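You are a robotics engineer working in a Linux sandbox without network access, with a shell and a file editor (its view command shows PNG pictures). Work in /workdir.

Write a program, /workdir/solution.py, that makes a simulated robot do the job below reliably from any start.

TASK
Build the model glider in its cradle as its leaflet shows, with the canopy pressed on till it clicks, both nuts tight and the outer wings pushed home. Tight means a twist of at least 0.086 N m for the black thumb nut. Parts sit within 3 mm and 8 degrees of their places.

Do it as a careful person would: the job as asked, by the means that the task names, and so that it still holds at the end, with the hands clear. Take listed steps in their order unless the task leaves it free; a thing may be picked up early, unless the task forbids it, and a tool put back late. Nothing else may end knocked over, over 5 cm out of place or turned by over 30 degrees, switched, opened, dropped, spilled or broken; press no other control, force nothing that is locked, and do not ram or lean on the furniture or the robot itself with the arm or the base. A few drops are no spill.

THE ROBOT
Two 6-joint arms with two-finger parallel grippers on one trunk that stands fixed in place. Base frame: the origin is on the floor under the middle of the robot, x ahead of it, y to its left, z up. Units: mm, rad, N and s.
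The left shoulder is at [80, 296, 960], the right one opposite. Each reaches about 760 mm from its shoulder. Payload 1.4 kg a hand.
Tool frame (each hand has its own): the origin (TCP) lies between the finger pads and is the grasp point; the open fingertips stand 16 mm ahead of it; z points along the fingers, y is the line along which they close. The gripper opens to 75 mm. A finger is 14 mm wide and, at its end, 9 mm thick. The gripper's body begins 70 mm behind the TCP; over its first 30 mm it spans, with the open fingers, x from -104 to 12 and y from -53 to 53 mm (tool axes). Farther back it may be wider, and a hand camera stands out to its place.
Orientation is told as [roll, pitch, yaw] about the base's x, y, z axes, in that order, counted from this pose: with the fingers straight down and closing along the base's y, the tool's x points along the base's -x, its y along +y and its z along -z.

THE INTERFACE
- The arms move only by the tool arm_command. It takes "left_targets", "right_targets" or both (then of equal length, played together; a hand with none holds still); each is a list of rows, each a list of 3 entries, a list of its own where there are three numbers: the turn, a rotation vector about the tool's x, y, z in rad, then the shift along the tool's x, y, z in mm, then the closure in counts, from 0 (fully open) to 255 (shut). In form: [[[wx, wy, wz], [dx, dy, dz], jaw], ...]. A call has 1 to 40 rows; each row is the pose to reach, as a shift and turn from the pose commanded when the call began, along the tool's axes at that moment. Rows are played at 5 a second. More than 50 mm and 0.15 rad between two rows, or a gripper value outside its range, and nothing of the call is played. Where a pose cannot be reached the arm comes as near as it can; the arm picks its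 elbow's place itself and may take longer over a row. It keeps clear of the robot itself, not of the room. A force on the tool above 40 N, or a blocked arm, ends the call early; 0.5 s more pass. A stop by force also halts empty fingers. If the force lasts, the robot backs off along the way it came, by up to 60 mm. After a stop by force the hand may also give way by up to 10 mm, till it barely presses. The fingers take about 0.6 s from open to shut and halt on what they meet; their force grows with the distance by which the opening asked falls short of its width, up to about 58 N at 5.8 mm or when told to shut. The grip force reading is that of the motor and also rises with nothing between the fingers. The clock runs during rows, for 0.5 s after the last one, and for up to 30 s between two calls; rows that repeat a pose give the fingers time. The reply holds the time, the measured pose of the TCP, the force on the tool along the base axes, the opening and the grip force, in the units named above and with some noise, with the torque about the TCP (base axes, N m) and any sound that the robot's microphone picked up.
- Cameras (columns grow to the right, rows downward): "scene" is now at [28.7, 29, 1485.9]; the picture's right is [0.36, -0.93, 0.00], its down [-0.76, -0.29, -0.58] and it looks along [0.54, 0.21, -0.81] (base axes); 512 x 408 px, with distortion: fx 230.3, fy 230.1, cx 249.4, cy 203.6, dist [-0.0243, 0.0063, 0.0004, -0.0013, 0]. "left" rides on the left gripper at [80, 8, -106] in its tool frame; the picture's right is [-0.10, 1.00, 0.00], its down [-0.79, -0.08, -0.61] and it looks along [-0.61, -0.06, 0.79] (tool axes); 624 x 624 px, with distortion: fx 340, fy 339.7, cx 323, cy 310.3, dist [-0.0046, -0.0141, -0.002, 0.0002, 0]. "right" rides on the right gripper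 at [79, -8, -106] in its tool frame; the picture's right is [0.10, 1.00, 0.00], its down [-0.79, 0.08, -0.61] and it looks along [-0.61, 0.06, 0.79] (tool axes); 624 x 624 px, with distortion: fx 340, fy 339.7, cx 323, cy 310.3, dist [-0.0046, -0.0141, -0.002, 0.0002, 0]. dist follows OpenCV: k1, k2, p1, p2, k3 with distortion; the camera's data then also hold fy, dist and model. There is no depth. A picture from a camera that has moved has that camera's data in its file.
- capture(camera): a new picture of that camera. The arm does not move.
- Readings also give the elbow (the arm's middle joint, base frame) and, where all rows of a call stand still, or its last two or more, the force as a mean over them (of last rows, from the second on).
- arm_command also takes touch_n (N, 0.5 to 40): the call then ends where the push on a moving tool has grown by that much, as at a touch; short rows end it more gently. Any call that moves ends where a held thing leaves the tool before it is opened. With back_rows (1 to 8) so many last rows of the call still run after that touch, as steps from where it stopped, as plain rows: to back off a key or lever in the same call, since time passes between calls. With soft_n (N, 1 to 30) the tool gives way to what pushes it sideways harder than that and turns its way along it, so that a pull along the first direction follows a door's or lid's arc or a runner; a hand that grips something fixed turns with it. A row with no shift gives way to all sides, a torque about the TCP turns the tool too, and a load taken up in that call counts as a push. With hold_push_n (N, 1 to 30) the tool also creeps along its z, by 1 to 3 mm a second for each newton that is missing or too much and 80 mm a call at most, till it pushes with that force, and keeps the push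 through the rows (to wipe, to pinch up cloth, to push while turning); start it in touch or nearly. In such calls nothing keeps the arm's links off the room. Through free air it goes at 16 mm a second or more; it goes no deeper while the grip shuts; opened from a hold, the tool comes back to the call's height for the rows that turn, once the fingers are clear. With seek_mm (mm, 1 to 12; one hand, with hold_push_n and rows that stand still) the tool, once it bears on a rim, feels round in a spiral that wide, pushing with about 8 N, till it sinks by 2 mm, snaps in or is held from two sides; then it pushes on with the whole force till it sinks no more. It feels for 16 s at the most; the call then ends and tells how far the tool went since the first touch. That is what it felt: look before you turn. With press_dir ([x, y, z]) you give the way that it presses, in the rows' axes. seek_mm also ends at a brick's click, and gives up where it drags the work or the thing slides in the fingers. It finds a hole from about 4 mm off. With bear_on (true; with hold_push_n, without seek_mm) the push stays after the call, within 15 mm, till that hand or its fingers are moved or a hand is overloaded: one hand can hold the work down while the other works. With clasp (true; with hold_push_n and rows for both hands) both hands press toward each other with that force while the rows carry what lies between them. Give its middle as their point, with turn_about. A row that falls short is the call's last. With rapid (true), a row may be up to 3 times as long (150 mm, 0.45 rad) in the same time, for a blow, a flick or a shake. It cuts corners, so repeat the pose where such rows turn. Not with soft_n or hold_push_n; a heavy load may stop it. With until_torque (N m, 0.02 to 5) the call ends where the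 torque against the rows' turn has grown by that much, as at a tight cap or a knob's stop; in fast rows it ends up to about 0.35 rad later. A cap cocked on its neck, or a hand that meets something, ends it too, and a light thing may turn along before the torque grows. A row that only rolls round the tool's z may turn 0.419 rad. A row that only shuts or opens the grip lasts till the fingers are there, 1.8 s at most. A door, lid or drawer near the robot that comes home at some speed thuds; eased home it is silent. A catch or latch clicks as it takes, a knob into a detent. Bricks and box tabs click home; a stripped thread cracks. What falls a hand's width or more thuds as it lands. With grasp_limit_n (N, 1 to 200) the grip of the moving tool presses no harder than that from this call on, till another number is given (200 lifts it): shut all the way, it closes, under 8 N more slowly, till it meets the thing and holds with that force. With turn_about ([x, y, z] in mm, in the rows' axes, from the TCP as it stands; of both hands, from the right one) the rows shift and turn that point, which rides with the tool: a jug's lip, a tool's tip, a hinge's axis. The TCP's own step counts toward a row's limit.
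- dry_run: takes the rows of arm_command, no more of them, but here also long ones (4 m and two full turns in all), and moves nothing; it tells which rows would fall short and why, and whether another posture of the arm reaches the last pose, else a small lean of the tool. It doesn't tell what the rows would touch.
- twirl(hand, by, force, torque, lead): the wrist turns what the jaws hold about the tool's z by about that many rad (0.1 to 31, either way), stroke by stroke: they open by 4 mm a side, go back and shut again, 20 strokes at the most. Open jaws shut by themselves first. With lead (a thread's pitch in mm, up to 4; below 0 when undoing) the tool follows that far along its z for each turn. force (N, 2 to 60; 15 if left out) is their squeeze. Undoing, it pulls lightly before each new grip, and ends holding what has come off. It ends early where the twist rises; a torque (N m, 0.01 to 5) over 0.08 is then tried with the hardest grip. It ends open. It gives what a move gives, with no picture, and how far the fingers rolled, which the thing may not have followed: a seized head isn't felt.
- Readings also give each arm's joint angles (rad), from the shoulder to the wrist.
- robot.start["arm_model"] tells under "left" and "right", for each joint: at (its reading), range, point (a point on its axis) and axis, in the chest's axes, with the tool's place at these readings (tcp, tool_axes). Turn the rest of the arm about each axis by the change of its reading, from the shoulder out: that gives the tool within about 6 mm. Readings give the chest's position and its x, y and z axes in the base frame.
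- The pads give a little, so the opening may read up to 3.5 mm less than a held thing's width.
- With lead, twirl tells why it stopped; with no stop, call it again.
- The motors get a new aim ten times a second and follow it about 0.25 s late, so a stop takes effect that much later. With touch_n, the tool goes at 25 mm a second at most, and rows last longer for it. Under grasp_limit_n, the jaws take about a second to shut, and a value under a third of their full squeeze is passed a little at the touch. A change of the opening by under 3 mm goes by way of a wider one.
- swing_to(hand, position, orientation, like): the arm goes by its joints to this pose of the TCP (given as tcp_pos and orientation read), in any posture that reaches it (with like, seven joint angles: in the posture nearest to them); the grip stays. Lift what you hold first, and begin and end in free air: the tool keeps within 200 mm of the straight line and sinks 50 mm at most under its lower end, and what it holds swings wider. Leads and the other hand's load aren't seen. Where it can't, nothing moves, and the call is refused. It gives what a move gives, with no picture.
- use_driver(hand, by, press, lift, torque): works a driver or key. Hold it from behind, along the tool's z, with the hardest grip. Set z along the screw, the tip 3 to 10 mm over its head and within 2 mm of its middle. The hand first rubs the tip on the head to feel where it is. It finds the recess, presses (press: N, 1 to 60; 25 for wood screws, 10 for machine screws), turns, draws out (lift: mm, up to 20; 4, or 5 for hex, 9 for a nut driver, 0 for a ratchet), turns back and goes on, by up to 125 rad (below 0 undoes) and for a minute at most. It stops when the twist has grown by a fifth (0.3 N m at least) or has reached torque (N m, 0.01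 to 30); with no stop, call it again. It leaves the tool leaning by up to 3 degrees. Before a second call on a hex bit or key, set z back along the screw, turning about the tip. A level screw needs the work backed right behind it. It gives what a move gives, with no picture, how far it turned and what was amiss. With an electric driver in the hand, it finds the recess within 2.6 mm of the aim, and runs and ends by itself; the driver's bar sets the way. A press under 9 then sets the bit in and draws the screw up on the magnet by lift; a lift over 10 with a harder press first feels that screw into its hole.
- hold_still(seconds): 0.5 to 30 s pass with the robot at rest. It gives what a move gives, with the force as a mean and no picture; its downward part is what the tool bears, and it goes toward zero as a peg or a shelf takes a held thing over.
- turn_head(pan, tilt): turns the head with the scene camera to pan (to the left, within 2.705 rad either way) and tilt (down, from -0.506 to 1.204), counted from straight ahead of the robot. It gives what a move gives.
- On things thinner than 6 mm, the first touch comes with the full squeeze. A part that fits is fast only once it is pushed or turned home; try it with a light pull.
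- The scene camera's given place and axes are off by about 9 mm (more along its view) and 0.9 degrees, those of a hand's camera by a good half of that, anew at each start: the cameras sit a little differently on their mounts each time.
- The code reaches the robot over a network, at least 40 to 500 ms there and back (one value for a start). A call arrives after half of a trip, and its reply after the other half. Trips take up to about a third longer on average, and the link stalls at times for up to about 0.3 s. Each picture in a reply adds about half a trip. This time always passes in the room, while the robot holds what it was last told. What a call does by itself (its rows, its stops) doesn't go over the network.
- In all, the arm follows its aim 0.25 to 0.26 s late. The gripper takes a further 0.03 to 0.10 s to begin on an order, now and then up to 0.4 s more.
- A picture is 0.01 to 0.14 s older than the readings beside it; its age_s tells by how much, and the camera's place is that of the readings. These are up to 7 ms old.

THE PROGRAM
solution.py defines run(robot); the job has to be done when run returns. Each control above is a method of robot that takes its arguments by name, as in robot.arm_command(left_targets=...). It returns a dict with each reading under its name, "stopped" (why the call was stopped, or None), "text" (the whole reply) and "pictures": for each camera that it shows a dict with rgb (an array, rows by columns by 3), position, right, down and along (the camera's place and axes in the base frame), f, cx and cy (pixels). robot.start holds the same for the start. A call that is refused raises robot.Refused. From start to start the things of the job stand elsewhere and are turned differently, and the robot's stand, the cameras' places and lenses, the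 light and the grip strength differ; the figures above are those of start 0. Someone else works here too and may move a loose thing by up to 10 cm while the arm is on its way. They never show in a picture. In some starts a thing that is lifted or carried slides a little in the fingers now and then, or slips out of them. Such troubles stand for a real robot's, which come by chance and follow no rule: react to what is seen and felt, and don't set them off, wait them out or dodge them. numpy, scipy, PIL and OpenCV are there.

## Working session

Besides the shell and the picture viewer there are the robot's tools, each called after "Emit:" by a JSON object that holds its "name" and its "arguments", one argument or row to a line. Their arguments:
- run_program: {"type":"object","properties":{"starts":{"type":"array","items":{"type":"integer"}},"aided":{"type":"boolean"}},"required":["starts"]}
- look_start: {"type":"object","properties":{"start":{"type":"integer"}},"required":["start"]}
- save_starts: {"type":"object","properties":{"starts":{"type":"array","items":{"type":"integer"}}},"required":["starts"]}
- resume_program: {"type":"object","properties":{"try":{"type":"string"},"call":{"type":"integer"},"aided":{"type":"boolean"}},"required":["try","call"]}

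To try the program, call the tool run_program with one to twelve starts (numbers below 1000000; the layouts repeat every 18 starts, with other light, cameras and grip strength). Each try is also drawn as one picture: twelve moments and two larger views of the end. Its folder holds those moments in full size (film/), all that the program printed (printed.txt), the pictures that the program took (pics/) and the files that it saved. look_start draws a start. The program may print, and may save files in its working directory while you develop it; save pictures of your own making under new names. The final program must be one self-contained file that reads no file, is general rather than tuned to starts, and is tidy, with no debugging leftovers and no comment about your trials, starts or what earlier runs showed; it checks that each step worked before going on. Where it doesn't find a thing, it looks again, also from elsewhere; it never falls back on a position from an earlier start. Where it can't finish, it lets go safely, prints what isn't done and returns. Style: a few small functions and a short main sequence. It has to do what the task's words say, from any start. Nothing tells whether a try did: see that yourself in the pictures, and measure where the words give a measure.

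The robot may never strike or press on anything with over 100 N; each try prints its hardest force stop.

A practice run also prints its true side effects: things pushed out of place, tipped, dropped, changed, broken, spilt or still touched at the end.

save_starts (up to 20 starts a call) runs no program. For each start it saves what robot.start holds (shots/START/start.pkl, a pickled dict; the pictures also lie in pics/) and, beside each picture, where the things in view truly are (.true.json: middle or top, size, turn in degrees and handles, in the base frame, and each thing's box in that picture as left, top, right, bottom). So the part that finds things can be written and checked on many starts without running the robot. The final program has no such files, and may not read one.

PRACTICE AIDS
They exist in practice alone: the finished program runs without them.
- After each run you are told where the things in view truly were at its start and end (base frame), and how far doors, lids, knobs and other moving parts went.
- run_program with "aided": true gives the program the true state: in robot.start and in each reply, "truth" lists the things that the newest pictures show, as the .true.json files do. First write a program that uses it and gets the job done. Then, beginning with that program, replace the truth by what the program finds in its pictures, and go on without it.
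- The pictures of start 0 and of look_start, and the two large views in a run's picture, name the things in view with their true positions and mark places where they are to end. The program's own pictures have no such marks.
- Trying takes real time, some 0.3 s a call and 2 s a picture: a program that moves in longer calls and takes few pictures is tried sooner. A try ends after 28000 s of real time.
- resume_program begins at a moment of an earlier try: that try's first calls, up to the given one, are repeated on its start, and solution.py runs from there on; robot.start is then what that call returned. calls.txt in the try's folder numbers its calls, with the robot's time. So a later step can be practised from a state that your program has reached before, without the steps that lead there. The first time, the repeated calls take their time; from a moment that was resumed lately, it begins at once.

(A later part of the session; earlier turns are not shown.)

```bash
cd /workdir && cat src/00_head.py src/10_geometry.py src/20_models.py
```

```text
"""Builds the model glider in its cradle, in the order of its leaflet. Units: mm, rad, N."""
import re
from collections import namedtuple
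from itertools import pairwise, product

import cv2
import numpy as np
from numpy.lib.stride_tricks import sliding_window_view
from numpy.linalg import norm
from scipy.ndimage import maximum_filter1d
from scipy.optimize import least_squares
from scipy.spatial import ConvexHull
from scipy.spatial.transform import Rotation

TABLE = 740.0
WORKSPACE = (160, 740), (-520, 620)
# ---------------------------------------------------------------- geometry

def rx(a):
    return np.array([[1, 0, 0], [0, np.cos(a), -np.sin(a)], [0, np.sin(a), np.cos(a)]])


def ry(a):
    return np.array([[np.cos(a), 0, np.sin(a)], [0, 1, 0], [-np.sin(a), 0, np.cos(a)]])


def rz(a):
    return np.array([[np.cos(a), -np.sin(a), 0], [np.sin(a), np.cos(a), 0], [0, 0, 1]])


def pose(position=(0, 0, 0), turn=np.eye(3)):
    matrix = np.eye(4)
    matrix[:3, :3], matrix[:3, 3] = turn, position
    return matrix


def inv(matrix):
    return pose(-matrix[:3, :3].T @ matrix[:3, 3], matrix[:3, :3].T)


def apply(matrix, points):
    return np.asarray(points, float) @ matrix[:3, :3].T + matrix[:3, 3]


def from_step(step):
    """The pose that a shift and a rotation vector stand for."""
    return pose(step[:3], Rotation.from_rotvec(step[3:6]).as_matrix())


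def to_step(matrix):
    return np.r_[matrix[:3, 3], Rotation.from_matrix(matrix[:3, :3]).as_rotvec()]


def heading(matrix):
    return np.arctan2(matrix[1, 0] - matrix[0, 1], matrix[0, 0] + matrix[1, 1])


def raised(matrix, height):
    return pose((0, 0, height)) @ matrix


def unit(vectors):
    return vectors / (norm(vectors, axis=-1, keepdims=True) + 1e-9)


def spread(shift, turn):
    """Standard deviations of a pose, from mm and degrees."""
    return np.r_[np.ones(3) * shift, np.ones(3) * np.radians(turn)]


class Shape:
    """Convex solids (colour, corners) and flat marks (colour, outline, normal), sampled along their edges and faces."""

    def __init__(self, solids, marks=()):
        self.solids, self.marks = solids, marks
        self.corners = np.vstack([item[1] for item in (*solids, *marks)])
        self.low, self.high = self.corners.min(0), self.corners.max(0)
        self.middle = (self.low + self.high) / 2
        self.radius = norm(self.corners - self.middle, axis=1).max()
        hulls = [ConvexHull(corners) for _, corners in solids]
        planes = [np.unique(hull.equations.round(4), axis=0) for hull in hulls]
        self.planes, self.first = np.vstack(planes), np.cumsum([0] + [len(p) for p in planes[:-1]])
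        self.sample_edges(hulls)
        self.sample_faces(hulls)
        self.probes = np.vstack([self.corners, self.points[::2], self.skin[:300]])

    def sample_edges(self, hulls):
        edges, base = [], 0
        for (colour, corners), hull in zip(self.solids, hulls):
            for i, k in np.argwhere(hull.neighbors > np.arange(len(hull.neighbors))[:, None]):
                one, other = hull.equations[[i, hull.neighbors[i, k]], :3]
                if colour and one @ other < 0.9999:
                    edges.append((*(base + np.delete(hull.simplices[i], k)), one, other, one + other, one @ other < 0.6, colour))
            base += len(corners)
        for colour, corners, normal in self.marks:
            for k, corner in enumerate(corners):
                inward = corners.mean(0) - corner
                edges.append((base + k, base + (k + 1) % len(corners), normal, normal, inward, True, colour))
            base += len(corners)
        start, end, *traits = map(np.array, zip(*edges))
        length = norm(self.corners[end] - self.corners[start], axis=1)
        count = np.maximum(1, np.round(length / np.clip(self.radius / 30, 0.7, 2))).astype(int)
        self.start, self.end, self.length = (np.repeat(v, count) for v in (start, end, length / count))
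        self.normal1, self.normal2, self.outward, self.sharp, self.colour = (np.repeat(v, count, axis=0) for v in traits)
        self.share = np.concatenate([(np.arange(n) + 0.5) / n for n in count])[:, None]
        self.points = self.corners[self.start] * (1 - self.share) + self.corners[self.end] * self.share
        self.along = unit(self.corners[self.end] - self.corners[self.start])

    def sample_faces(self, hulls, count=500):
        random = np.random.default_rng(0)
        faces = np.vstack([hull.points[hull.simplices] for hull in hulls])
        area = norm(np.cross(faces[:, 1] - faces[:, 0], faces[:, 2] - faces[:, 0]), axis=1)
        chosen = random.choice(len(faces), count, p=area / area.sum())
        self.skin = np.einsum('nk,nkd->nd', random.dirichlet((1, 1, 1), count), faces[chosen])
        self.skin_normal = np.vstack([hull.equations[:, :3] for hull in hulls])[chosen]
        self.skin_colour = np.repeat([colour for colour, _ in self.solids], [len(h.simplices) for h in hulls])[chosen]

    def distance(self, points):
        """A lower bound of each point's distance from the solids, negative inside."""
        return np.maximum.reduceat(points @ self.planes[:, :3].T + self.planes[:, 3], self.first, axis=1).min(1)

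    def gap(self, points, most):
        """How near the points come to the solids, if nearer than the most."""
        near = points[((points > self.low - most) & (points < self.high + most)).all(1)]
        return min(self.distance(near).min(), most) if len(near) else most

    def hides(self, points, eye, grow):
        """Which points the solids, grown by so much, hide from the eye."""
        ray = eye - points
        nearest = np.clip(((self.middle - points) * ray).sum(1) / (ray * ray).sum(1), 0, 1)
        near = norm(points + nearest[:, None] * ray - self.middle, axis=1) < self.radius + 3
        room = grow - points[near] @ self.planes[:, :3].T - self.planes[:, 3]
        rate = ray[near] @ self.planes[:, :3].T + 1e-9
        enter = np.maximum.reduceat(np.where(rate < 0, room / rate, 0), self.first, axis=1)
        leave = np.minimum.reduceat(np.where(rate > 0, room / rate, 1), self.first, axis=1)
        near[near] = (np.maximum(enter, 0) < leave).any(1)
        return near

    def outline(self, eye):
        """The edge samples that show from the eye, and which of them lie on the silhouette."""
        one, other = (((eye - self.points) * normal).sum(1) for normal in (self.normal1, self.normal2))
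        shown = np.flatnonzero(np.where(self.sharp, np.maximum(one, other) > 0, one * other < 0))
        shown = shown[~self.hides(self.points[shown], eye, -0.15)]
        return shown, (one * other < 0)[shown]


class Thing:
    """A rigid body. Its place is given in its parent's frame, or in the base frame if it has none."""

    def __init__(self, name, shape, place=None, parent=None):
        self.name, self.shape, self.place, self.parent = name, shape, place, parent

    @property
    def pose(self):
        return self.parent.pose @ self.place if self.parent else self.place

    @property
    def middle(self):
        return apply(self.pose, self.shape.middle)

    def put(self, where, parent):
        self.parent, self.place = parent, from_step(to_step(inv(parent.pose) @ where if parent else where))

    def rides_on(self, other):
        return self is other or (self.parent is not None and self.parent.rides_on(other))
# ---------------------------------------------------------------- models of the parts

UP, SPARE_SLOT = (0, 0, 1), (0, 80, 0)
COLOURS = {  # typical colour, tolerance of its tint, darkest and lightest value
    'mat': ((75, 115, 92), 0.03, 40, 190), 'white': ((240, 238, 232), 0.035, 130, 400), 'black': ((42, 44, 43), 0.05, 0, 75),
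    'grey': ((68, 70, 72), 0.025, 45, 150), 'steel': ((160, 155, 155), 0.05, 70, 400), 'hole': ((120, 110, 100), 1.0, 0, 400),
    'blue': ((38, 64, 135), 0.08, 50, 230), 'red': ((226, 55, 48), 0.07, 110, 400), 'green': ((58, 185, 92), 0.05, 110, 300),
    'orange': ((237, 122, 38), 0.045, 150, 400), 'yellow': ((160, 135, 22), 0.06, 60, 400), 'brass': ((110, 96, 22), 0.07, 45, 400),
    'copper': ((130, 62, 20), 0.08, 35, 300), 'wood': ((152, 106, 61), 0.04, 60, 250), 'ply': ((205, 173, 116), 0.03, 120, 400)}


def mirrored(points):
    points = np.array(points, float)
    return np.vstack([points, points[::-1] * (1, -1, 1)])


def box(x0, x1, y0, y1, z0, z1):
    return np.array(list(product((x0, x1), (y0, y1), (z0, z1))), float)


def slab(outline, z0, z1):
    return mirrored([(x, y, z) for z in (z0, z1) for x, y in outline])


def oblong(x0, x1, half, z):
    return mirrored([(x0, half, z), (x1, half, z)])


def ring(x, z, radius, count=16):
    angles = np.arange(count) * 2 * np.pi / count
    return np.c_[x + radius * np.cos(angles), radius * np.sin(angles), np.full(count, z)]


def upright(x, *profile, count=24):
    """A turned body on a vertical axis, from (height, radius) pairs."""
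    return np.vstack([ring(x, z, radius, count) for z, radius in profile])


def lying(z, *profile, count=20):
    """A turned body along x, from (x, radius) pairs."""
    return upright(z, *profile, count=count)[:, ::-1]


def cradle_shape():
    def cheek(x0, x1, y0, y1, z0, z1):
        return np.array([(x, y, z) for x in (x0, x1) for y, z in ((y0, z0), (y1, z0), (y1, z1), (y0 + ~4.46, z1), (y0, z1 - ~2.26))])
    plate, half, end, top, post, post_half, inner, outer = ~8.46, ~23.54, ~55.14, ~29.76, ~45.54, ~14.40, ~18.51, ~40.99
    cheeks = [cheek(x0, x1, inner, half, top, ~46.66) for x0, x1 in ((-end, -outer), (outer, end))]
    cheeks.append(cheek(~188.05, ~200.11, ~9.44, post_half, post, ~55.70))
    solids = [('ply', slab([(~-71.01, 36), (~223.84, 36)], 0, plate)), ('wood', box(-end, end, -half, half, plate, top)),
              ('wood', box(~182.18, ~205.90, -post_half, post_half, plate, post))]
    return Shape(solids + [('wood', c * (1, side, 1)) for c in cheeks for side in (1, -1)], [('hole', oblong(~-26.76, ~34.45, ~3.69, top), UP)])


def fuselage_shape():
    deck, half, seat, seat_half, tail, tail_half = ~29.76, ~17.82, ~45.71, ~13.71, ~31.57, ~9.15
    sections = [(~-116.56, ~2.92, ~23.14, 15), (~-110.58, ~8.03, ~26.55, 8), (~-98.81, ~12.78, ~29.18, 3), (~-80.57, ~16.35, deck, 0),
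                (~-59.17, half, deck, 0), (~50.91, half, deck, 0), (~80.08, ~13.51, deck, 8), (~107.30, ~6.74, deck, 18)]
    hull = mirrored([(x, w, top - drop) for x, w, top, _ in sections for drop in (0, 1)])
    belly = mirrored([point for x, w, top, low in sections for point in
                      ((x, w - 0.3, top - 1), (x, w - 0.3, 0.6 * low + 0.4 * top), (x, 0.7 * w, 0.9 * low + 0.1 * top), (x, 0.4 * w, low))])
    solids = [('white', hull), ('', belly), ('black', lying(~23.75, (105, 5), (159, 5))), ('black', box(~-30.60, ~29.19, -3, 3, ~-8.09, 0)),
              ('white', slab([(~-3.89, seat_half), (~50.53, seat_half), (~76.06, ~9.75), (~89.26, ~6.03)], deck, seat)),
              ('white', box(~158.80, ~232.09, -tail_half, tail_half, ~17.77, tail))]
    for x, foot, top, radius in ((~19.32, seat, ~63.20, 2.4), (~43.26, seat, ~52.14, 2), (~175.06, tail, ~45.12, 2.4), (~195.02, tail, ~37.89, 2)):
        solids.append(('steel', upright(x, (foot, radius), (top, radius), count=12)))
    holes = [ring(~-68.60, deck, ~7.44, 24), oblong(~-55.16, ~-14.16, ~9.50, deck), oblong(~65.27, ~83.06, ~2.87, seat), oblong(~207.02, ~226.86, ~2.90, tail)]
    x0, x1, z0, z1 = ~-55.58, ~44.25, ~17.96, ~22.00
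    stripe = np.array([(x0, half, z0), (x1, half, z0), (x1, half, z1), (x0, half, z1)])
    return Shape(solids, [('hole', hole, UP) for hole in holes] + [('hole', stripe * (1, side, 1), (0, side, 0)) for side in (1, -1)])


def aerofoil(y, front=-28, rear=28, thickness=1.0):
    profile = [(-28, 0), (-28, ~4.52), (~-25.23, ~7.15), (~-17.18, ~9.60), (-8, 10), (~6.29, ~8.37), (28, ~2.96), (28, 0)]
    return np.array([(front + (x + 28) / 56 * (rear - front), y, z * thickness) for x, z in profile])


def centre_shape():
    end, front, rear, under, over, slope = ~44.37, ~-13.12, ~-3.19, ~3.21, ~6.16, ~0.12
    sections = ((end, 0, 0), (~65.29, 0, 0), (~70.24, ~2.47, ~0.96))
    tongue = np.array([(x, y, z + slope * (y - end)) for y, dx, dz in sections for x in (front + dx, rear - dx) for z in (under + dz, over - dz)])
    return Shape([('white', mirrored(aerofoil(end))), ('black', tongue), ('black', tongue * (1, -1, 1))],
                 [('hole', ring(~-10.13, ~9.85, ~2.84), UP), ('hole', ring(~13.83, ~6.05, ~2.34), UP)])


def wing_shape(colour, side):
    joint = aerofoil(~40.23)
    outer = [joint, aerofoil(~110.49, ~-25.94, ~24.84, ~0.87), aerofoil(~155.09, ~-20.12, ~20.91, ~0.66), aerofoil(170, ~-9.25, ~16.84, ~0.41)]
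    x0, x1, z0, z1 = ~-13.67, ~-2.60, ~3.43, ~6.82
    socket = np.array([(x0, 0, z0), (x1, 0, z0), (x1, 0, z1), (x0, 0, z1)])
    return Shape([('white', np.vstack([aerofoil(0), joint]) * (1, side, 1)), (colour, np.vstack(outer) * (1, side, 1))],
                 [('hole', socket, (0, -side, 0))])


def tailplane_shape():
    top, tip = ~5.74, ~66.18
    return Shape([('orange', slab([(~-21.29, ~12.00), (~-10.30, ~58.09), (~-1.22, tip), (21, tip)], 0, top))],
                 [('hole', ring(~-7.19, top, ~2.93), UP), ('hole', ring(~12.84, top, ~2.41), UP)])


def pod_shape():
    axis, radius, rear, hub, prop, half, tab = ~48.75, ~9.15, ~12.06, ~19.08, ~22.10, ~4.46, ~8.59
    stations = ((3, 0.5, ~2.41), (~15.41, ~1.09, ~4.09), (~30.24, 0.8, ~2.17))
    blade = np.array([(prop + s * dx, y, s * dz) for y, dx, dz in stations for s in (1, -1)] + [(prop + 1, 13, 0), (prop - 1, 13, 0)])
    return Shape([('grey', lying(axis, (~-22.15, ~2.20), (~-17.07, ~7.13), (~-9.11, radius), (rear, radius))),
                  ('copper', lying(axis, (rear, 7.5), (hub, 7.5))), ('black', lying(axis, (hub, ~3.75), (~24.70, ~3.58), (~29.49, 0.5), count=10)),
                  ('black', blade + (0, 0, axis)), ('black', blade * (1, -1, -1) + (0, 0, axis)),
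                  ('grey', box(~-10.57, ~10.49, -half, half, 12, axis - 7)), ('grey', box(-tab, tab, -2.5, 2.5, 0, 12))])


def fin_shape():
    top = ~55.86
    outline = ((~-12.14, 0), (~4.82, ~51.88), (~9.84, top), (~25.66, top), (~29.83, ~51.95), (~25.81, 0))
    return Shape([('blue', mirrored([(x, 3, z) for x, z in outline])), ('blue', box(-9.5, 9.5, -2.5, 2.5, -11, 0))])


def canopy_shape():
    sections = ((-46, ~5.68, ~1.77), (~-37.92, ~12.07, ~10.95), (~-23.34, ~16.35, ~17.62), (~0.08, ~17.39, ~21.23), (~24.62, ~17.27, ~20.98), (46, ~16.47, ~19.01))
    arch = np.abs([(np.cos(a), np.sin(a)) for a in np.linspace(0, np.pi / 2, 7)]) ** ~0.63
    return Shape([('blue', mirrored([(x, half * c, height * s) for x, half, height in sections for c, s in arch]))])


def battery_shape():
    label = ~16.88
    return Shape([('yellow', box(-20, 20, -9, 9, 0, 24))], [('yellow', oblong(-label, label, ~6.39, 24), UP)])


def weight_shape():
    return Shape([('brass', upright(0, (0, 5.5), (1.5, 7), (22.5, 7), (24, 5.5)))])


def nut_shape():
    radius = ~8.96
    return Shape([('black', upright(0, (0, radius), (~10.05, radius)))])


def rack_shape(front, rear, half, rail):
    """A holder's plate and its two rails, under a part that lies on them."""
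    return Shape([('wood', box(front, rear, -half, half, -18, -12))]
                 + [('wood', box(front + 5, rear - 5, y - 4, y + 4, -12, 0)) for y in (rail, -rail)])


def trestle_shape():
    """The fuselage's holder, under the fuselage."""
    cheeks = [box(x, x + 20, y, y + 8, 0, 16) for x, y in product((-60, 36), (-26, 18))]
    return Shape([('wood', block) for block in (box(-61, 189, -26, 26, -16, 0), box(165, 189, -15, 15, 0, 16), *cheeks)])


def stand_shape():
    """The fin's holder with its spare slot, under the fin."""
    return Shape([('wood', box(-25, 25, -20, 100, -20, 0))], [('hole', oblong(-10.5, 10.5, 3.5, 0) + SPARE_SLOT, UP)])


def finger_shape(side):
    """A finger in the tool's frame, with the jaws shut."""
    sections = ((16, -6.6, 5.7, 0.3, 2.7), (2.2, -18.6, 5.8, 0.35, 5.0), (-12.8, -31.9, 5.9, 1.15, 7.7), (-54.4, -68.7, 6.2, 3.5, 25.0))
    corners = np.array([(x, side * y, z) for z, far, near, inner, outer in sections for x in (far, near) for y in (inner, outer)])
    return Shape([('', corners[k:k + 8]) for k in (0, 4, 8)] + [('', box(-97, 6.2, -25 * side, 26 * side, -64, -55))],
                 [('hole', corners[[2, 6, 14, 15, 11, 3]], (1, 0, 0)), ('hole', corners[[0, 4, 12, 14, 6, 2]], (0, -side, 0))])


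def hand_shape():
    """The gripper's body, the wrist and the camera on its stalk, in the tool's frame."""
    camera = apply(pose((80, 0, -106), ry(-0.66)), box(-15, 15, -24, 24, -28, 0))
    return Shape([('black', box(-104, 12, -53, 53, -100, -62)), ('', upright(-44, (-200, 70), (-125, 70), (-100, 35), count=8)),
                  ('black', camera), ('', box(0, 85, -20, 20, -140, -112))])
```

```bash
cd /workdir && cat src/30_vision.py src/40_arm.py
```

```text
# ---------------------------------------------------------------- vision

class Picture:
    """A picture with its camera's pose, its colours balanced on the green mat."""

    def __init__(self, shot, camera):
        self.camera, self.eye, self.maps = camera, camera[:3, 3], {}
        self.matrix = np.array([[shot['f'], 0, shot['cx']], [0, shot['fy'], shot['cy']], [0, 0, 1]])
        self.dist = np.array(shot['dist'], float)
        self.rgb = shot['rgb'].astype('f4')
        hue, saturation, value = cv2.split(cv2.cvtColor(self.rgb, cv2.COLOR_RGB2HSV))
        mat = (abs(hue - 145) < 30) & (abs(saturation - 0.37) < 0.17) & (value > 40)
        gain = COLOURS['mat'][0] / np.median(self.rgb[mat], axis=0) if mat.mean() > 0.02 else np.ones(3)
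        self.tint, self.light = tint_and_light(cv2.GaussianBlur(self.rgb, (0, 0), 0.6) * gain.astype('f4'))
        self.free = np.pad(np.ones(np.array(mat.shape) - 12, 'u1'), 6)

    def cover(self, things):
        """Leaves out the part of the picture that these things take up."""
        for thing in things:
            for _, corners in thing.shape.solids[:1 if thing.name in ('left', 'right') else None]:
                outline = cv2.convexHull(self.project(apply(thing.pose, corners)).clip(-3000, 3000).round().astype('i4'))
                cv2.fillConvexPoly(self.free, outline, 0)
                cv2.polylines(self.free, [outline], True, 0, 6)

    def project(self, points):
        local = (points - self.eye) @ self.camera[:3, :3]
        x, y = (local[..., k] / np.maximum(local[..., 2], 1e-3) for k in (0, 1))
        k1, k2, p1, p2, _ = self.dist
        r2 = np.minimum(x * x + y * y, 2.5)
        radial = 1 + k1 * r2 + k2 * r2 * r2
        u, v = x * radial + 2 * p1 * x * y + p2 * (r2 + 2 * x * x), y * radial + p1 * (r2 + 2 * y * y) + 2 * p2 * x * y
        return np.stack([u, v], -1) * np.diag(self.matrix)[:2] + self.matrix[:2, 2]

    def is_free(self, pixels):
        at = np.clip(pixels.round(), 0, np.array(self.free.shape[::-1]) - 1).astype(int)
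        return self.free[at[..., 1], at[..., 0]] > 0

    def shows(self, points, blockers=(), grow=0.4):
        shown = self.is_free(self.project(points))
        for thing in blockers:
            into = inv(thing.pose)
            shown[shown] = ~thing.shape.hides(apply(into, points[shown]), apply(into, self.eye), grow)
        return shown

    def likeness(self, colour):
        """For each pixel, from 0 to 1, how well it suits the colour."""
        if colour not in self.maps:
            rgb, tolerance, darkest, lightest = COLOURS[colour]
            off_tint = norm(self.tint - tint_and_light(np.array(rgb, 'f4'))[0], axis=-1) / tolerance
            off_light = (self.light - np.clip(self.light, np.log(darkest + 10), np.log(lightest + 10))) / 0.15
            self.maps[colour] = np.exp(-0.5 * (off_tint ** 2 + off_light ** 2)).astype('f4')
        return self.maps[colour]

    def suits(self, colours, pixels):
        """The likeness at rows of pixels, each row for its own colour."""
        result = np.zeros(pixels.shape[:2], 'f4')
        for colour in set(colours):
            result[colours == colour] = pick(self.likeness(colour), pixels[colours == colour])
        return result


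def camera_pose(shot):
    return pose(shot['position'], Rotation.from_matrix(np.c_[shot['right'], shot['down'], shot['along']]).as_matrix())


def tint_and_light(rgb):
    return (rgb + 12) / (rgb + 12).sum(-1, keepdims=True), np.log(rgb.max(-1) + 10)


def pick(image, pixels, kind=cv2.INTER_LINEAR):
    return cv2.remap(image, pixels.astype('f4'), None, kind, borderMode=cv2.BORDER_REPLICATE)


def trace(picture, thing, scene):
    """The thing's edge samples that the picture should show: points, pixels, outward normals in the picture,
    their shift per mm of the point's shift, lengths in pixels, colours, and which lie on the silhouette."""
    shape, where = thing.shape, thing.pose
    index, rim = shape.outline(apply(inv(where), picture.eye))
    points = apply(where, shape.points[index])
    shown = picture.shows(points, [other for other in scene if other is not thing])
    index, rim, points = index[shown], rim[shown], points[shown]
    pixels = picture.project(points)
    slope = np.stack([(picture.project(points + 0.01 * axis) - pixels) / 0.01 for axis in np.eye(3)], 2)
    along, outward = (np.einsum('nij,nj->ni', slope, v[index] @ where[:3, :3].T) for v in (shape.along, shape.outward))
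    normal = unit(along[:, ::-1] * (1, -1))
    normal *= np.where((normal * outward).sum(1) < 0, -1, 1)[:, None]
    length = norm(along, axis=1) * shape.length[index]
    return points, pixels, normal, np.einsum('ni,nij->nj', normal, slope), length, shape.colour[index], rim, index


def edge_profile(picture, pixels, normal, colours, reach):
    """Along each normal, in half pixels out to the reach: the picture's gradient, and from 0 to 1 how much it looks like that edge."""
    offsets = np.arange(-reach - 0.5, reach + 0.6, 0.5)
    line = pixels[:, None] + offsets[:, None] * normal[:, None]
    across = (normal[:, ::-1] * (1, -1))[:, None]
    rgb = sum(pick(picture.rgb, line + k * across, cv2.INTER_CUBIC) for k in (-1, 0, 1)) / 3
    gradient = norm(rgb[:, 2:] - rgb[:, :-2], axis=2)
    inside = picture.suits(colours, line[:, 1:-1] - 1.8 * normal[:, None])
    peak = gradient >= maximum_filter1d(gradient, 5, axis=1)
    strength = np.maximum(gradient - 3, 0)
    return gradient, peak * strength / (strength + 8) * (0.3 + 0.7 * inside)


def gather(pictures, things, scene, pivot, reach):
    """For all shown edge samples: their outward shift in pixels per step of the pivot, their weights and their profiles."""
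    rows = []
    for picture, thing in product(pictures, things):
        points, pixels, normal, slope, length, colours, rim, _ = trace(picture, thing, scene)
        if len(points):
            shift = np.c_[slope @ pivot[:3, :3], np.cross(points - pivot[:3, 3], slope) @ pivot[:3, :3], rim]
            rows.append((shift, np.minimum(length, 4), *edge_profile(picture, pixels, normal, colours, reach)))
    return [np.concatenate(column) for column in zip(*rows)]


def coarse_step(shift, weight, likely, sigma, reach):
    """The step that lays the most edge samples on likely edges, by an annealed random search."""
    random = np.random.default_rng(0)
    rows = random.choice(len(weight), 250, p=weight / weight.sum())
    shift, likely = shift[rows, :6], likely[rows]
    steps = random.normal(size=(3000, 6)) * sigma * random.uniform(0.3, 1.3, (3000, 1))
    for blur in np.geomspace(max(reach / 8, 1.2), 0.8, 5):
        near = np.exp(-0.5 * (np.arange(-6, 6.1, 0.5) / blur) ** 2)
        padded = np.pad(likely, ((0, 0), (13, 13)))
        table = (sliding_window_view(padded, len(near), axis=1) * near).max(2)
        at = np.clip(np.rint(2 * (steps @ shift.T + reach) + 1).astype(int), 0, table.shape[1] - 1)
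        score = 60 * table[np.arange(len(rows)), at].mean(1) - 0.5 * ((steps / sigma) ** 2).sum(1)
        best = steps[np.argsort(-score)[:60]]
        scatter = np.linalg.inv(6 * shift.T @ shift / len(rows) / blur ** 2 + np.diag(4 / sigma ** 2))
        steps = np.vstack([best, np.repeat(best, 16, 0) + random.normal(size=(960, 6)) @ np.linalg.cholesky(scatter).T])
    return best[0]


def nearest_edges(gradient, likely, reach):
    """For each profile, the offset of its likeliest edge near the middle, and how likely that is."""
    offsets = np.arange(-reach, reach + 0.1, 0.5)
    at = 1 + (likely * np.exp(-0.5 * (offsets / (0.55 * reach)) ** 2))[:, 1:-1].argmax(1)
    before, here, after = (gradient[np.arange(len(at)), at + k] for k in (-1, 0, 1))
    fraction = np.clip(0.25 * (before - after) / np.minimum(before + after - 2 * here, -1e-6), -0.25, 0.25)
    return offsets[at] + fraction, likely[np.arange(len(at)), at]


def fit(pictures, thing, sigma, scene, pivot=None):
    """Moves the thing, with all that rides on it, until its edges lie on those in the pictures. Sigma tells how far off
    it may be, along and about the pivot's axes. Returns the share of its outline that the pictures bear out."""
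    things = [other for other in scene if other.rides_on(thing)]
    pivot = pose(thing.middle, thing.pose[:3, :3]) if pivot is None else pivot
    grip, step = inv(pivot) @ thing.pose, np.zeros(7)
    prior = np.diag(np.r_[sigma, 0.25] ** -2.0)
    for stage, reach in enumerate((2, 0, 4, 3, 2.5, 2.5)):
        reach = reach or np.clip(np.ceil(2.5 * np.percentile(norm(shift[:, :6] * sigma, axis=1), 80)), 5, 40)
        rows = gather(pictures, things, scene, pivot @ from_step(step), reach)
        if not rows or rows[1].sum() < 25:
            return 0.0
        shift, weight, gradient, likely = rows
        if stage == 1:
            step[:6] = coarse_step(shift, weight, likely, sigma, reach)
        elif stage > 1:
            offset, sure = nearest_edges(gradient, likely, reach)
            offset, change = offset - shift[:, 6] * step[6], np.zeros(7)
            for _ in range(4):
                miss = offset - shift @ change
                trust = weight * sure / (1 + (miss / (reach / 4)) ** 2) ** 2 / (1 + weight.sum() / 1200)
                change = np.linalg.solve(shift.T * trust @ shift + prior, shift.T @ (trust * offset) - prior @ step)
            step += change
        thing.put(pivot @ from_step(step) @ grip, thing.parent)
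    return float(np.average(np.minimum(sure / 0.5, 1) * np.exp(-0.5 * (miss / 0.9) ** 2), weights=weight))


def colour_scores(picture, shape, poses):
    """For each pose, how well the faces' colours show within the outline and not just outside of it."""
    skin = np.flatnonzero((shape.skin_colour != '') & (shape.distance(shape.skin) > -0.2))[:110]
    edge = np.random.default_rng(0).choice(np.flatnonzero((shape.normal1 != shape.normal2).any(1)), 260)
    turns, shifts = poses[:, :3, :3], poses[:, None, :3, 3]
    view = unit(np.einsum('nji,nj->ni', turns, picture.eye - poses[:, :3, 3]) - shape.middle)
    margin = 2 + 2 * norm(picture.eye - poses[0, :3, 3]) / picture.matrix[0, 0]
    facing = np.maximum(shape.skin_normal[skin] @ view.T, 0)
    on_rim = (shape.normal1[edge] @ view.T) * (shape.normal2[edge] @ view.T) < 0
    inside, outside = (picture.project(points @ turns.transpose(0, 2, 1) + shifts).transpose(1, 0, 2)
                       for points in (shape.skin[skin], shape.points[edge] + margin * unit(shape.outward[edge])))
    within = np.where(picture.is_free(inside), picture.suits(shape.skin_colour[skin], inside), 0.3)
    beyond = np.where(picture.is_free(outside), picture.suits(shape.colour[edge], outside), 0.3)
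    return (within * facing).sum(0) / (facing.sum(0) + 1e-6) * (1 - (beyond * on_rim).sum(0) / (on_rim.sum(0) + 1e-6))


def level_poses(places, rest):
    """The resting pose, turned about the vertical and shifted, for rows of (x, y, heading)."""
    poses = np.tile(np.eye(4), (len(places), 1, 1))
    poses[:, :3, :3], poses[:, :2, 3] = Rotation.from_euler('z', places[:, 2:]).as_matrix(), places[:, :2]
    return poses @ rest


def guesses(picture, shape, rest, blockers, count=3):
    """The likeliest few poses of a shape that rests so somewhere on the table, judged by colours."""
    random, middle = np.random.default_rng(0), apply(rest, shape.middle)
    rest, pitch = pose(-middle * (1, 1, 0)) @ rest, np.clip(shape.radius / 5, 3, 12)
    grid = np.array(list(product(np.arange(*WORKSPACE[0], pitch), np.arange(*WORKSPACE[1], pitch), middle[2:])))
    grid = grid[picture.shows(grid)]
    size = int(np.clip(shape.radius * picture.matrix[0, 0] / (picture.eye[2] - TABLE) / 2, 1, 15))
    near_mat = cv2.dilate(picture.likeness('mat'), np.ones((4 * size + 9,) * 2))
    promise = cv2.blur(picture.likeness(max(COLOURS, key=list(shape.skin_colour).count)), (size, size)) * near_mat
    promise = promise[tuple(picture.project(grid).round().astype(int).T[::-1])] * picture.shows(grid, blockers, 3.0)
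    seeds = grid[np.argsort(-promise)[:min(500, (promise > 0.15).sum())], :2]
    if not len(seeds):
        return []
    places = np.c_[seeds[random.integers(len(seeds), size=3000)], random.uniform(-np.pi, np.pi, 3000)]
    scale = np.array([pitch, pitch, 0.25])
    for shrink in (1, 0.6, 0.35, 0.2, 0):
        scores = colour_scores(picture, shape, level_poses(places, rest))
        order = np.argsort(-scores)
        cells = np.floor(places[order] / (scale * (3, 3, 2) * max(shrink, 0.6)))
        best = order[np.sort(np.unique(cells, axis=0, return_index=True)[1])][:60]
        places = np.repeat(places[best], 12, 0)
        places[np.arange(len(places)) % 12 > 0] += random.normal(size=(11 * len(best), 3)) * scale * shrink
    found = []
    for where, score in zip(level_poses(places[::12], rest), scores[best]):
        if score > 0.2 and all(norm(apply(where, shape.corners) - apply(other, shape.corners), axis=1).max() > shape.radius for other in found):
            found.append(where)
    return found[:count]
# ---------------------------------------------------------------- arms

DOWN = np.diag([-1.0, 1, -1])
LINKS, ELBOW_BEND, WRIST_TO_TCP = np.array([264, np.hypot(245, 60), 74]), np.arctan2(60, 245), np.array([44, 0, 166.35])
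LOWEST, HIGHEST = np.array([-2.5, -1.5, 0.4, -1.536, -1.536, -2.059]), np.array([2.5, 2.059, 3.05, 1.536, 1.536, 2.059])
# What the readings miss: the shoulder's shift, the joints' offsets, their flex and play under load, and the tool's seat.
ERROR_SPREAD = np.r_[20, 20, 5, 0.05, 0.012, 0.012, 0.03, 0.03, 0.03, 0.002, 0.002, 0.005, 0.005, [0.002] * 4, spread(0.7, 0.4)]
USUAL_ERRORS = np.r_[np.zeros(9), 0.001, 0.001, 0.005, 0.002, [0.002] * 4, np.zeros(6)]


class Trouble(Exception):
    """A step has not gone as it should."""


def link_ends(joints):
    """Radius and height of the elbow, of the forearm's end and of the wrist, from the shoulder."""
    slopes = np.cumsum(joints[1:4]) - (0, ELBOW_BEND, 0)
    return 20 + np.cumsum(LINKS * np.sin(slopes)), np.cumsum(LINKS * np.cos(slopes))


def forward(joints):
    radius, height = link_ends(joints)
    turn = rz(joints[0]) @ ry(joints[1:4].sum() - np.pi) @ rx(joints[4]) @ rz(joints[5]) @ DOWN
    return pose(rz(joints[0]) @ (radius[2], 0, height[2]) + turn @ WRIST_TO_TCP, turn)


def inverse(tool):
    """The joints for a pose of the tool, or for an array of poses. Out of reach, the elbow comes out beyond its limit."""
    turn = tool[..., :3, :3] @ DOWN
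    x, y, z = np.moveaxis(tool[..., :3, 3] - tool[..., :3, :3] @ WRIST_TO_TCP, -1, 0)
    azimuth = np.arctan2(y, x)
    cos, sin = np.cos(azimuth)[..., None], np.sin(azimuth)[..., None]
    outward, sideways = cos * turn[..., 0, :] + sin * turn[..., 1, :], cos * turn[..., 1, :] - sin * turn[..., 0, :]
    slope = np.pi + np.arctan2(outward[..., 2], turn[..., 2, 2])
    radius, height = np.hypot(x, y) - 20 - LINKS[2] * np.sin(slope), z - LINKS[2] * np.cos(slope)
    stretch = (radius ** 2 + height ** 2 - LINKS[0] ** 2 - LINKS[1] ** 2) / (2 * LINKS[0] * LINKS[1])
    bend = np.arccos(stretch.clip(-1, 1))
    shoulder = np.arctan2(radius, height) - np.arctan2(LINKS[1] * np.sin(bend), LINKS[0] + LINKS[1] * np.cos(bend))
    elbow, lean, roll = bend + ELBOW_BEND, -np.arcsin(sideways[..., 2].clip(-1, 1)), np.arctan2(sideways[..., 0], sideways[..., 1])
    return np.stack([azimuth, shoulder, elbow, slope - shoulder - elbow, lean, roll], -1)


def leeway(joints):
    return np.minimum(joints - LOWEST, HIGHEST - joints).min(-1)


def deflection(joints, errors):
    """How far the links stand from the joints' readings."""
    (elbow, forearm, wrist), slope = link_ends(joints)[0], joints[1:4].sum()
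    hand = wrist + 66 * np.sin(slope) * np.cos(joints[4])
    load = 0.01 * np.array([1.2 * elbow + forearm + 1.2 * hand, forearm + 1.2 * hand - 2.2 * elbow,
                            1.2 * (hand - forearm), 55 * np.sin(joints[4]) * np.cos(slope)])
    return errors[3:9] + np.r_[0, errors[9:13] * load + errors[13:17] * np.tanh(load / 0.05), 0]


def separation(one, other, lever=100):
    """The distance between two poses in mm, a turn counted at the end of a lever."""
    return norm(to_step(inv(one) @ other) * (1, 1, 1, lever, lever, lever))


def steps_between(start, end, stride):
    """Evenly spaced joints from start to end, near enough to each other for rows."""
    steps = (to_step(inv(forward(a)) @ forward(b)) for a, b in pairwise(np.linspace(start, end, 5)))
    sweep = 4 * max(max(norm(step[:3]), 333 * norm(step[3:])) for step in steps)
    return list(np.linspace(start, end, int(sweep / stride) + 2)[1:])


class Arm(Thing):
    """An arm with its hand and camera. Its pose is that of the fingers, corrected for what the readings miss."""

    def __init__(self, robot, name, side):
        super().__init__(name, hand_shape())
        self.robot, self.side, self.shoulder = robot, side, pose((60, 300 * side, 960))
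        self.errors, self.sightings, self.jaw, self.load = USUAL_ERRORS.copy(), [], 0, None
        self.fingers = {side: Thing('finger', finger_shape(side), parent=self) for side in (1, -1)}
        self.take(robot.start)
        self.aim = self.joints
        self.mount = self.rated_mount = inv(self.shoulder @ forward(self.joints)) @ camera_pose(robot.start['pictures'][name])

    def tool(self, joints, errors=None):
        errors = self.errors if errors is None else errors
        return pose(errors[:3]) @ self.shoulder @ forward(joints + deflection(joints, errors)) @ from_step(errors[17:])

    def solve_roughly(self, tools):
        return inverse(inv(pose(self.errors[:3]) @ self.shoulder) @ tools @ from_step(-self.errors[17:])) - self.errors[3:9]

    def solve(self, tool):
        """The joints' readings at which the fingers truly have this pose."""
        rough = self.solve_roughly(tool)
        return rough + self.errors[3:9] - deflection(rough, self.errors)

    def take(self, reply):
        turn = Rotation.from_euler('xyz', reply[self.name + '_orientation']).as_matrix() @ DOWN
        self.read(pose(reply[self.name + '_tcp_pos'], turn))
        self.width, self.torque = reply[self.name + '_width'], np.array(reply[self.name + '_ft_torque'])
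        self.force = np.array(reply[self.name + '_wrist_force'])  #dev
        for side, finger in self.fingers.items():
            finger.place = pose((0, side * self.width / 2, 0))
        return reply

    def read(self, reading):
        self.joints = inverse(inv(self.shoulder) @ reading)
        self.place = self.tool(self.joints)

    def look(self):
        shot = self.robot.capture(camera=self.name)['pictures'][self.name]
        self.read(camera_pose(shot) @ inv(self.rated_mount))
        picture = Picture(shot, self.pose @ self.mount)
        picture.shot, picture.joints = shot, self.joints
        picture.cover([self, *self.fingers.values()])
        return picture

    def find_fingers(self, shots):
        """Finds how the camera sits on the hand, from pictures of the open fingers."""
        pictures = [Picture(shot, self.mount) for shot in shots]
        one = Thing('finger', self.fingers[1].shape, self.fingers[1].place)
        other = Thing('finger', self.fingers[-1].shape, inv(one.place) @ self.fingers[-1].place, one)
        for shift in (5, 1):
            fit(pictures, one, spread(shift, 0.4), [one, other], self.mount)
        self.mount = self.fingers[1].place @ inv(one.pose) @ self.mount

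    def calibrate(self, landmark):
        """Finds the errors that best explain where the camera has seen a fixed landmark."""
        def misses(scaled):
            errors = USUAL_ERRORS + scaled * ERROR_SPREAD
            seen = [to_step(inv(landmark) @ self.tool(joints, errors) @ self.mount @ sighting) for joints, sighting in self.sightings]
            return np.r_[(np.array(seen) / spread(0.5, 0.15)).ravel(), scaled]
        scaled = least_squares(misses, (self.errors - USUAL_ERRORS) / ERROR_SPREAD, max_nfev=8).x
        self.errors = USUAL_ERRORS + scaled * ERROR_SPREAD
        self.place = self.tool(self.joints)

    def play(self, path, stride=40, **options):
        """Commands the joints through the path, and keeps track of where the command ends."""
        path = [joints for start, end in pairwise([self.aim, *path]) for joints in steps_between(start, end, stride)]
        for first in range(0, len(path), 40):
            part, origin = path[first:first + 40], inv(forward(self.aim))
            rows = [[step[3:].tolist(), step[:3].tolist(), self.jaw] for step in (to_step(origin @ forward(joints)) for joints in part)]
            reply = self.take(self.robot.arm_command(**{self.name + '_targets': rows}, rapid=stride > 45, **options))
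            short = re.search(r'as far as the arm can: row (\d+)', reply['text'])
            self.aim = part[int(short[1]) - 1] if short else self.joints if reply['stopped'] else part[-1]
            if short or (reply['stopped'] and 'until_torque' not in options):
                raise Trouble(f'the {self.name} arm was held up')
            if reply['stopped']:
                break
        return reply

    def follow(self, corners):
        """Moves through these joints' readings, in free air."""
        lag = np.clip(self.aim - self.joints, -0.015, 0.015)
        self.play(np.clip(np.array(corners) + lag, LOWEST + 0.005, HIGHEST - 0.005))

    def line_to(self, goal, stride, **options):
        """Moves the fingers straight to the goal."""
        step, lag = to_step(inv(self.pose) @ goal), self.aim - self.joints
        shares = np.linspace(0, 1, int(separation(self.pose, goal, 330) / stride) + 2)[1:]
        path = [self.solve(self.pose @ from_step(share * step)) + lag for share in shares]
        if leeway(np.array(path)).min() < 0:
            raise Trouble(f'the {self.name} arm cannot reach that far')
        return self.play(path, **options)

    def settle(self, goal, within=0.5, tries=6):
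        """Moves to the goal, and makes up for the joints' friction until the readings agree."""
        for _ in range(tries):
            if separation(self.pose, goal, 30) < within:
                break
            self.line_to(goal, 15)
            note(' s', self, goal)  #dev

    def open_to(self, width, **options):
        self.jaw = int(np.clip(round(255 * (1 - width / 75)), 0, 255))
        return self.play([self.aim], **options)

    def renew_aim(self):
        """Sets the command outright, which rows only ever change by steps."""
        self.aim = self.joints + np.clip(self.aim - self.joints, -0.015, 0.015)
        tool = self.shoulder @ forward(self.aim)
        turn = Rotation.from_matrix(tool[:3, :3] @ DOWN).as_euler('xyz')
        self.take(self.robot.swing_to(hand=self.name, position=tool[:3, 3].tolist(), orientation=turn.tolist()))
```

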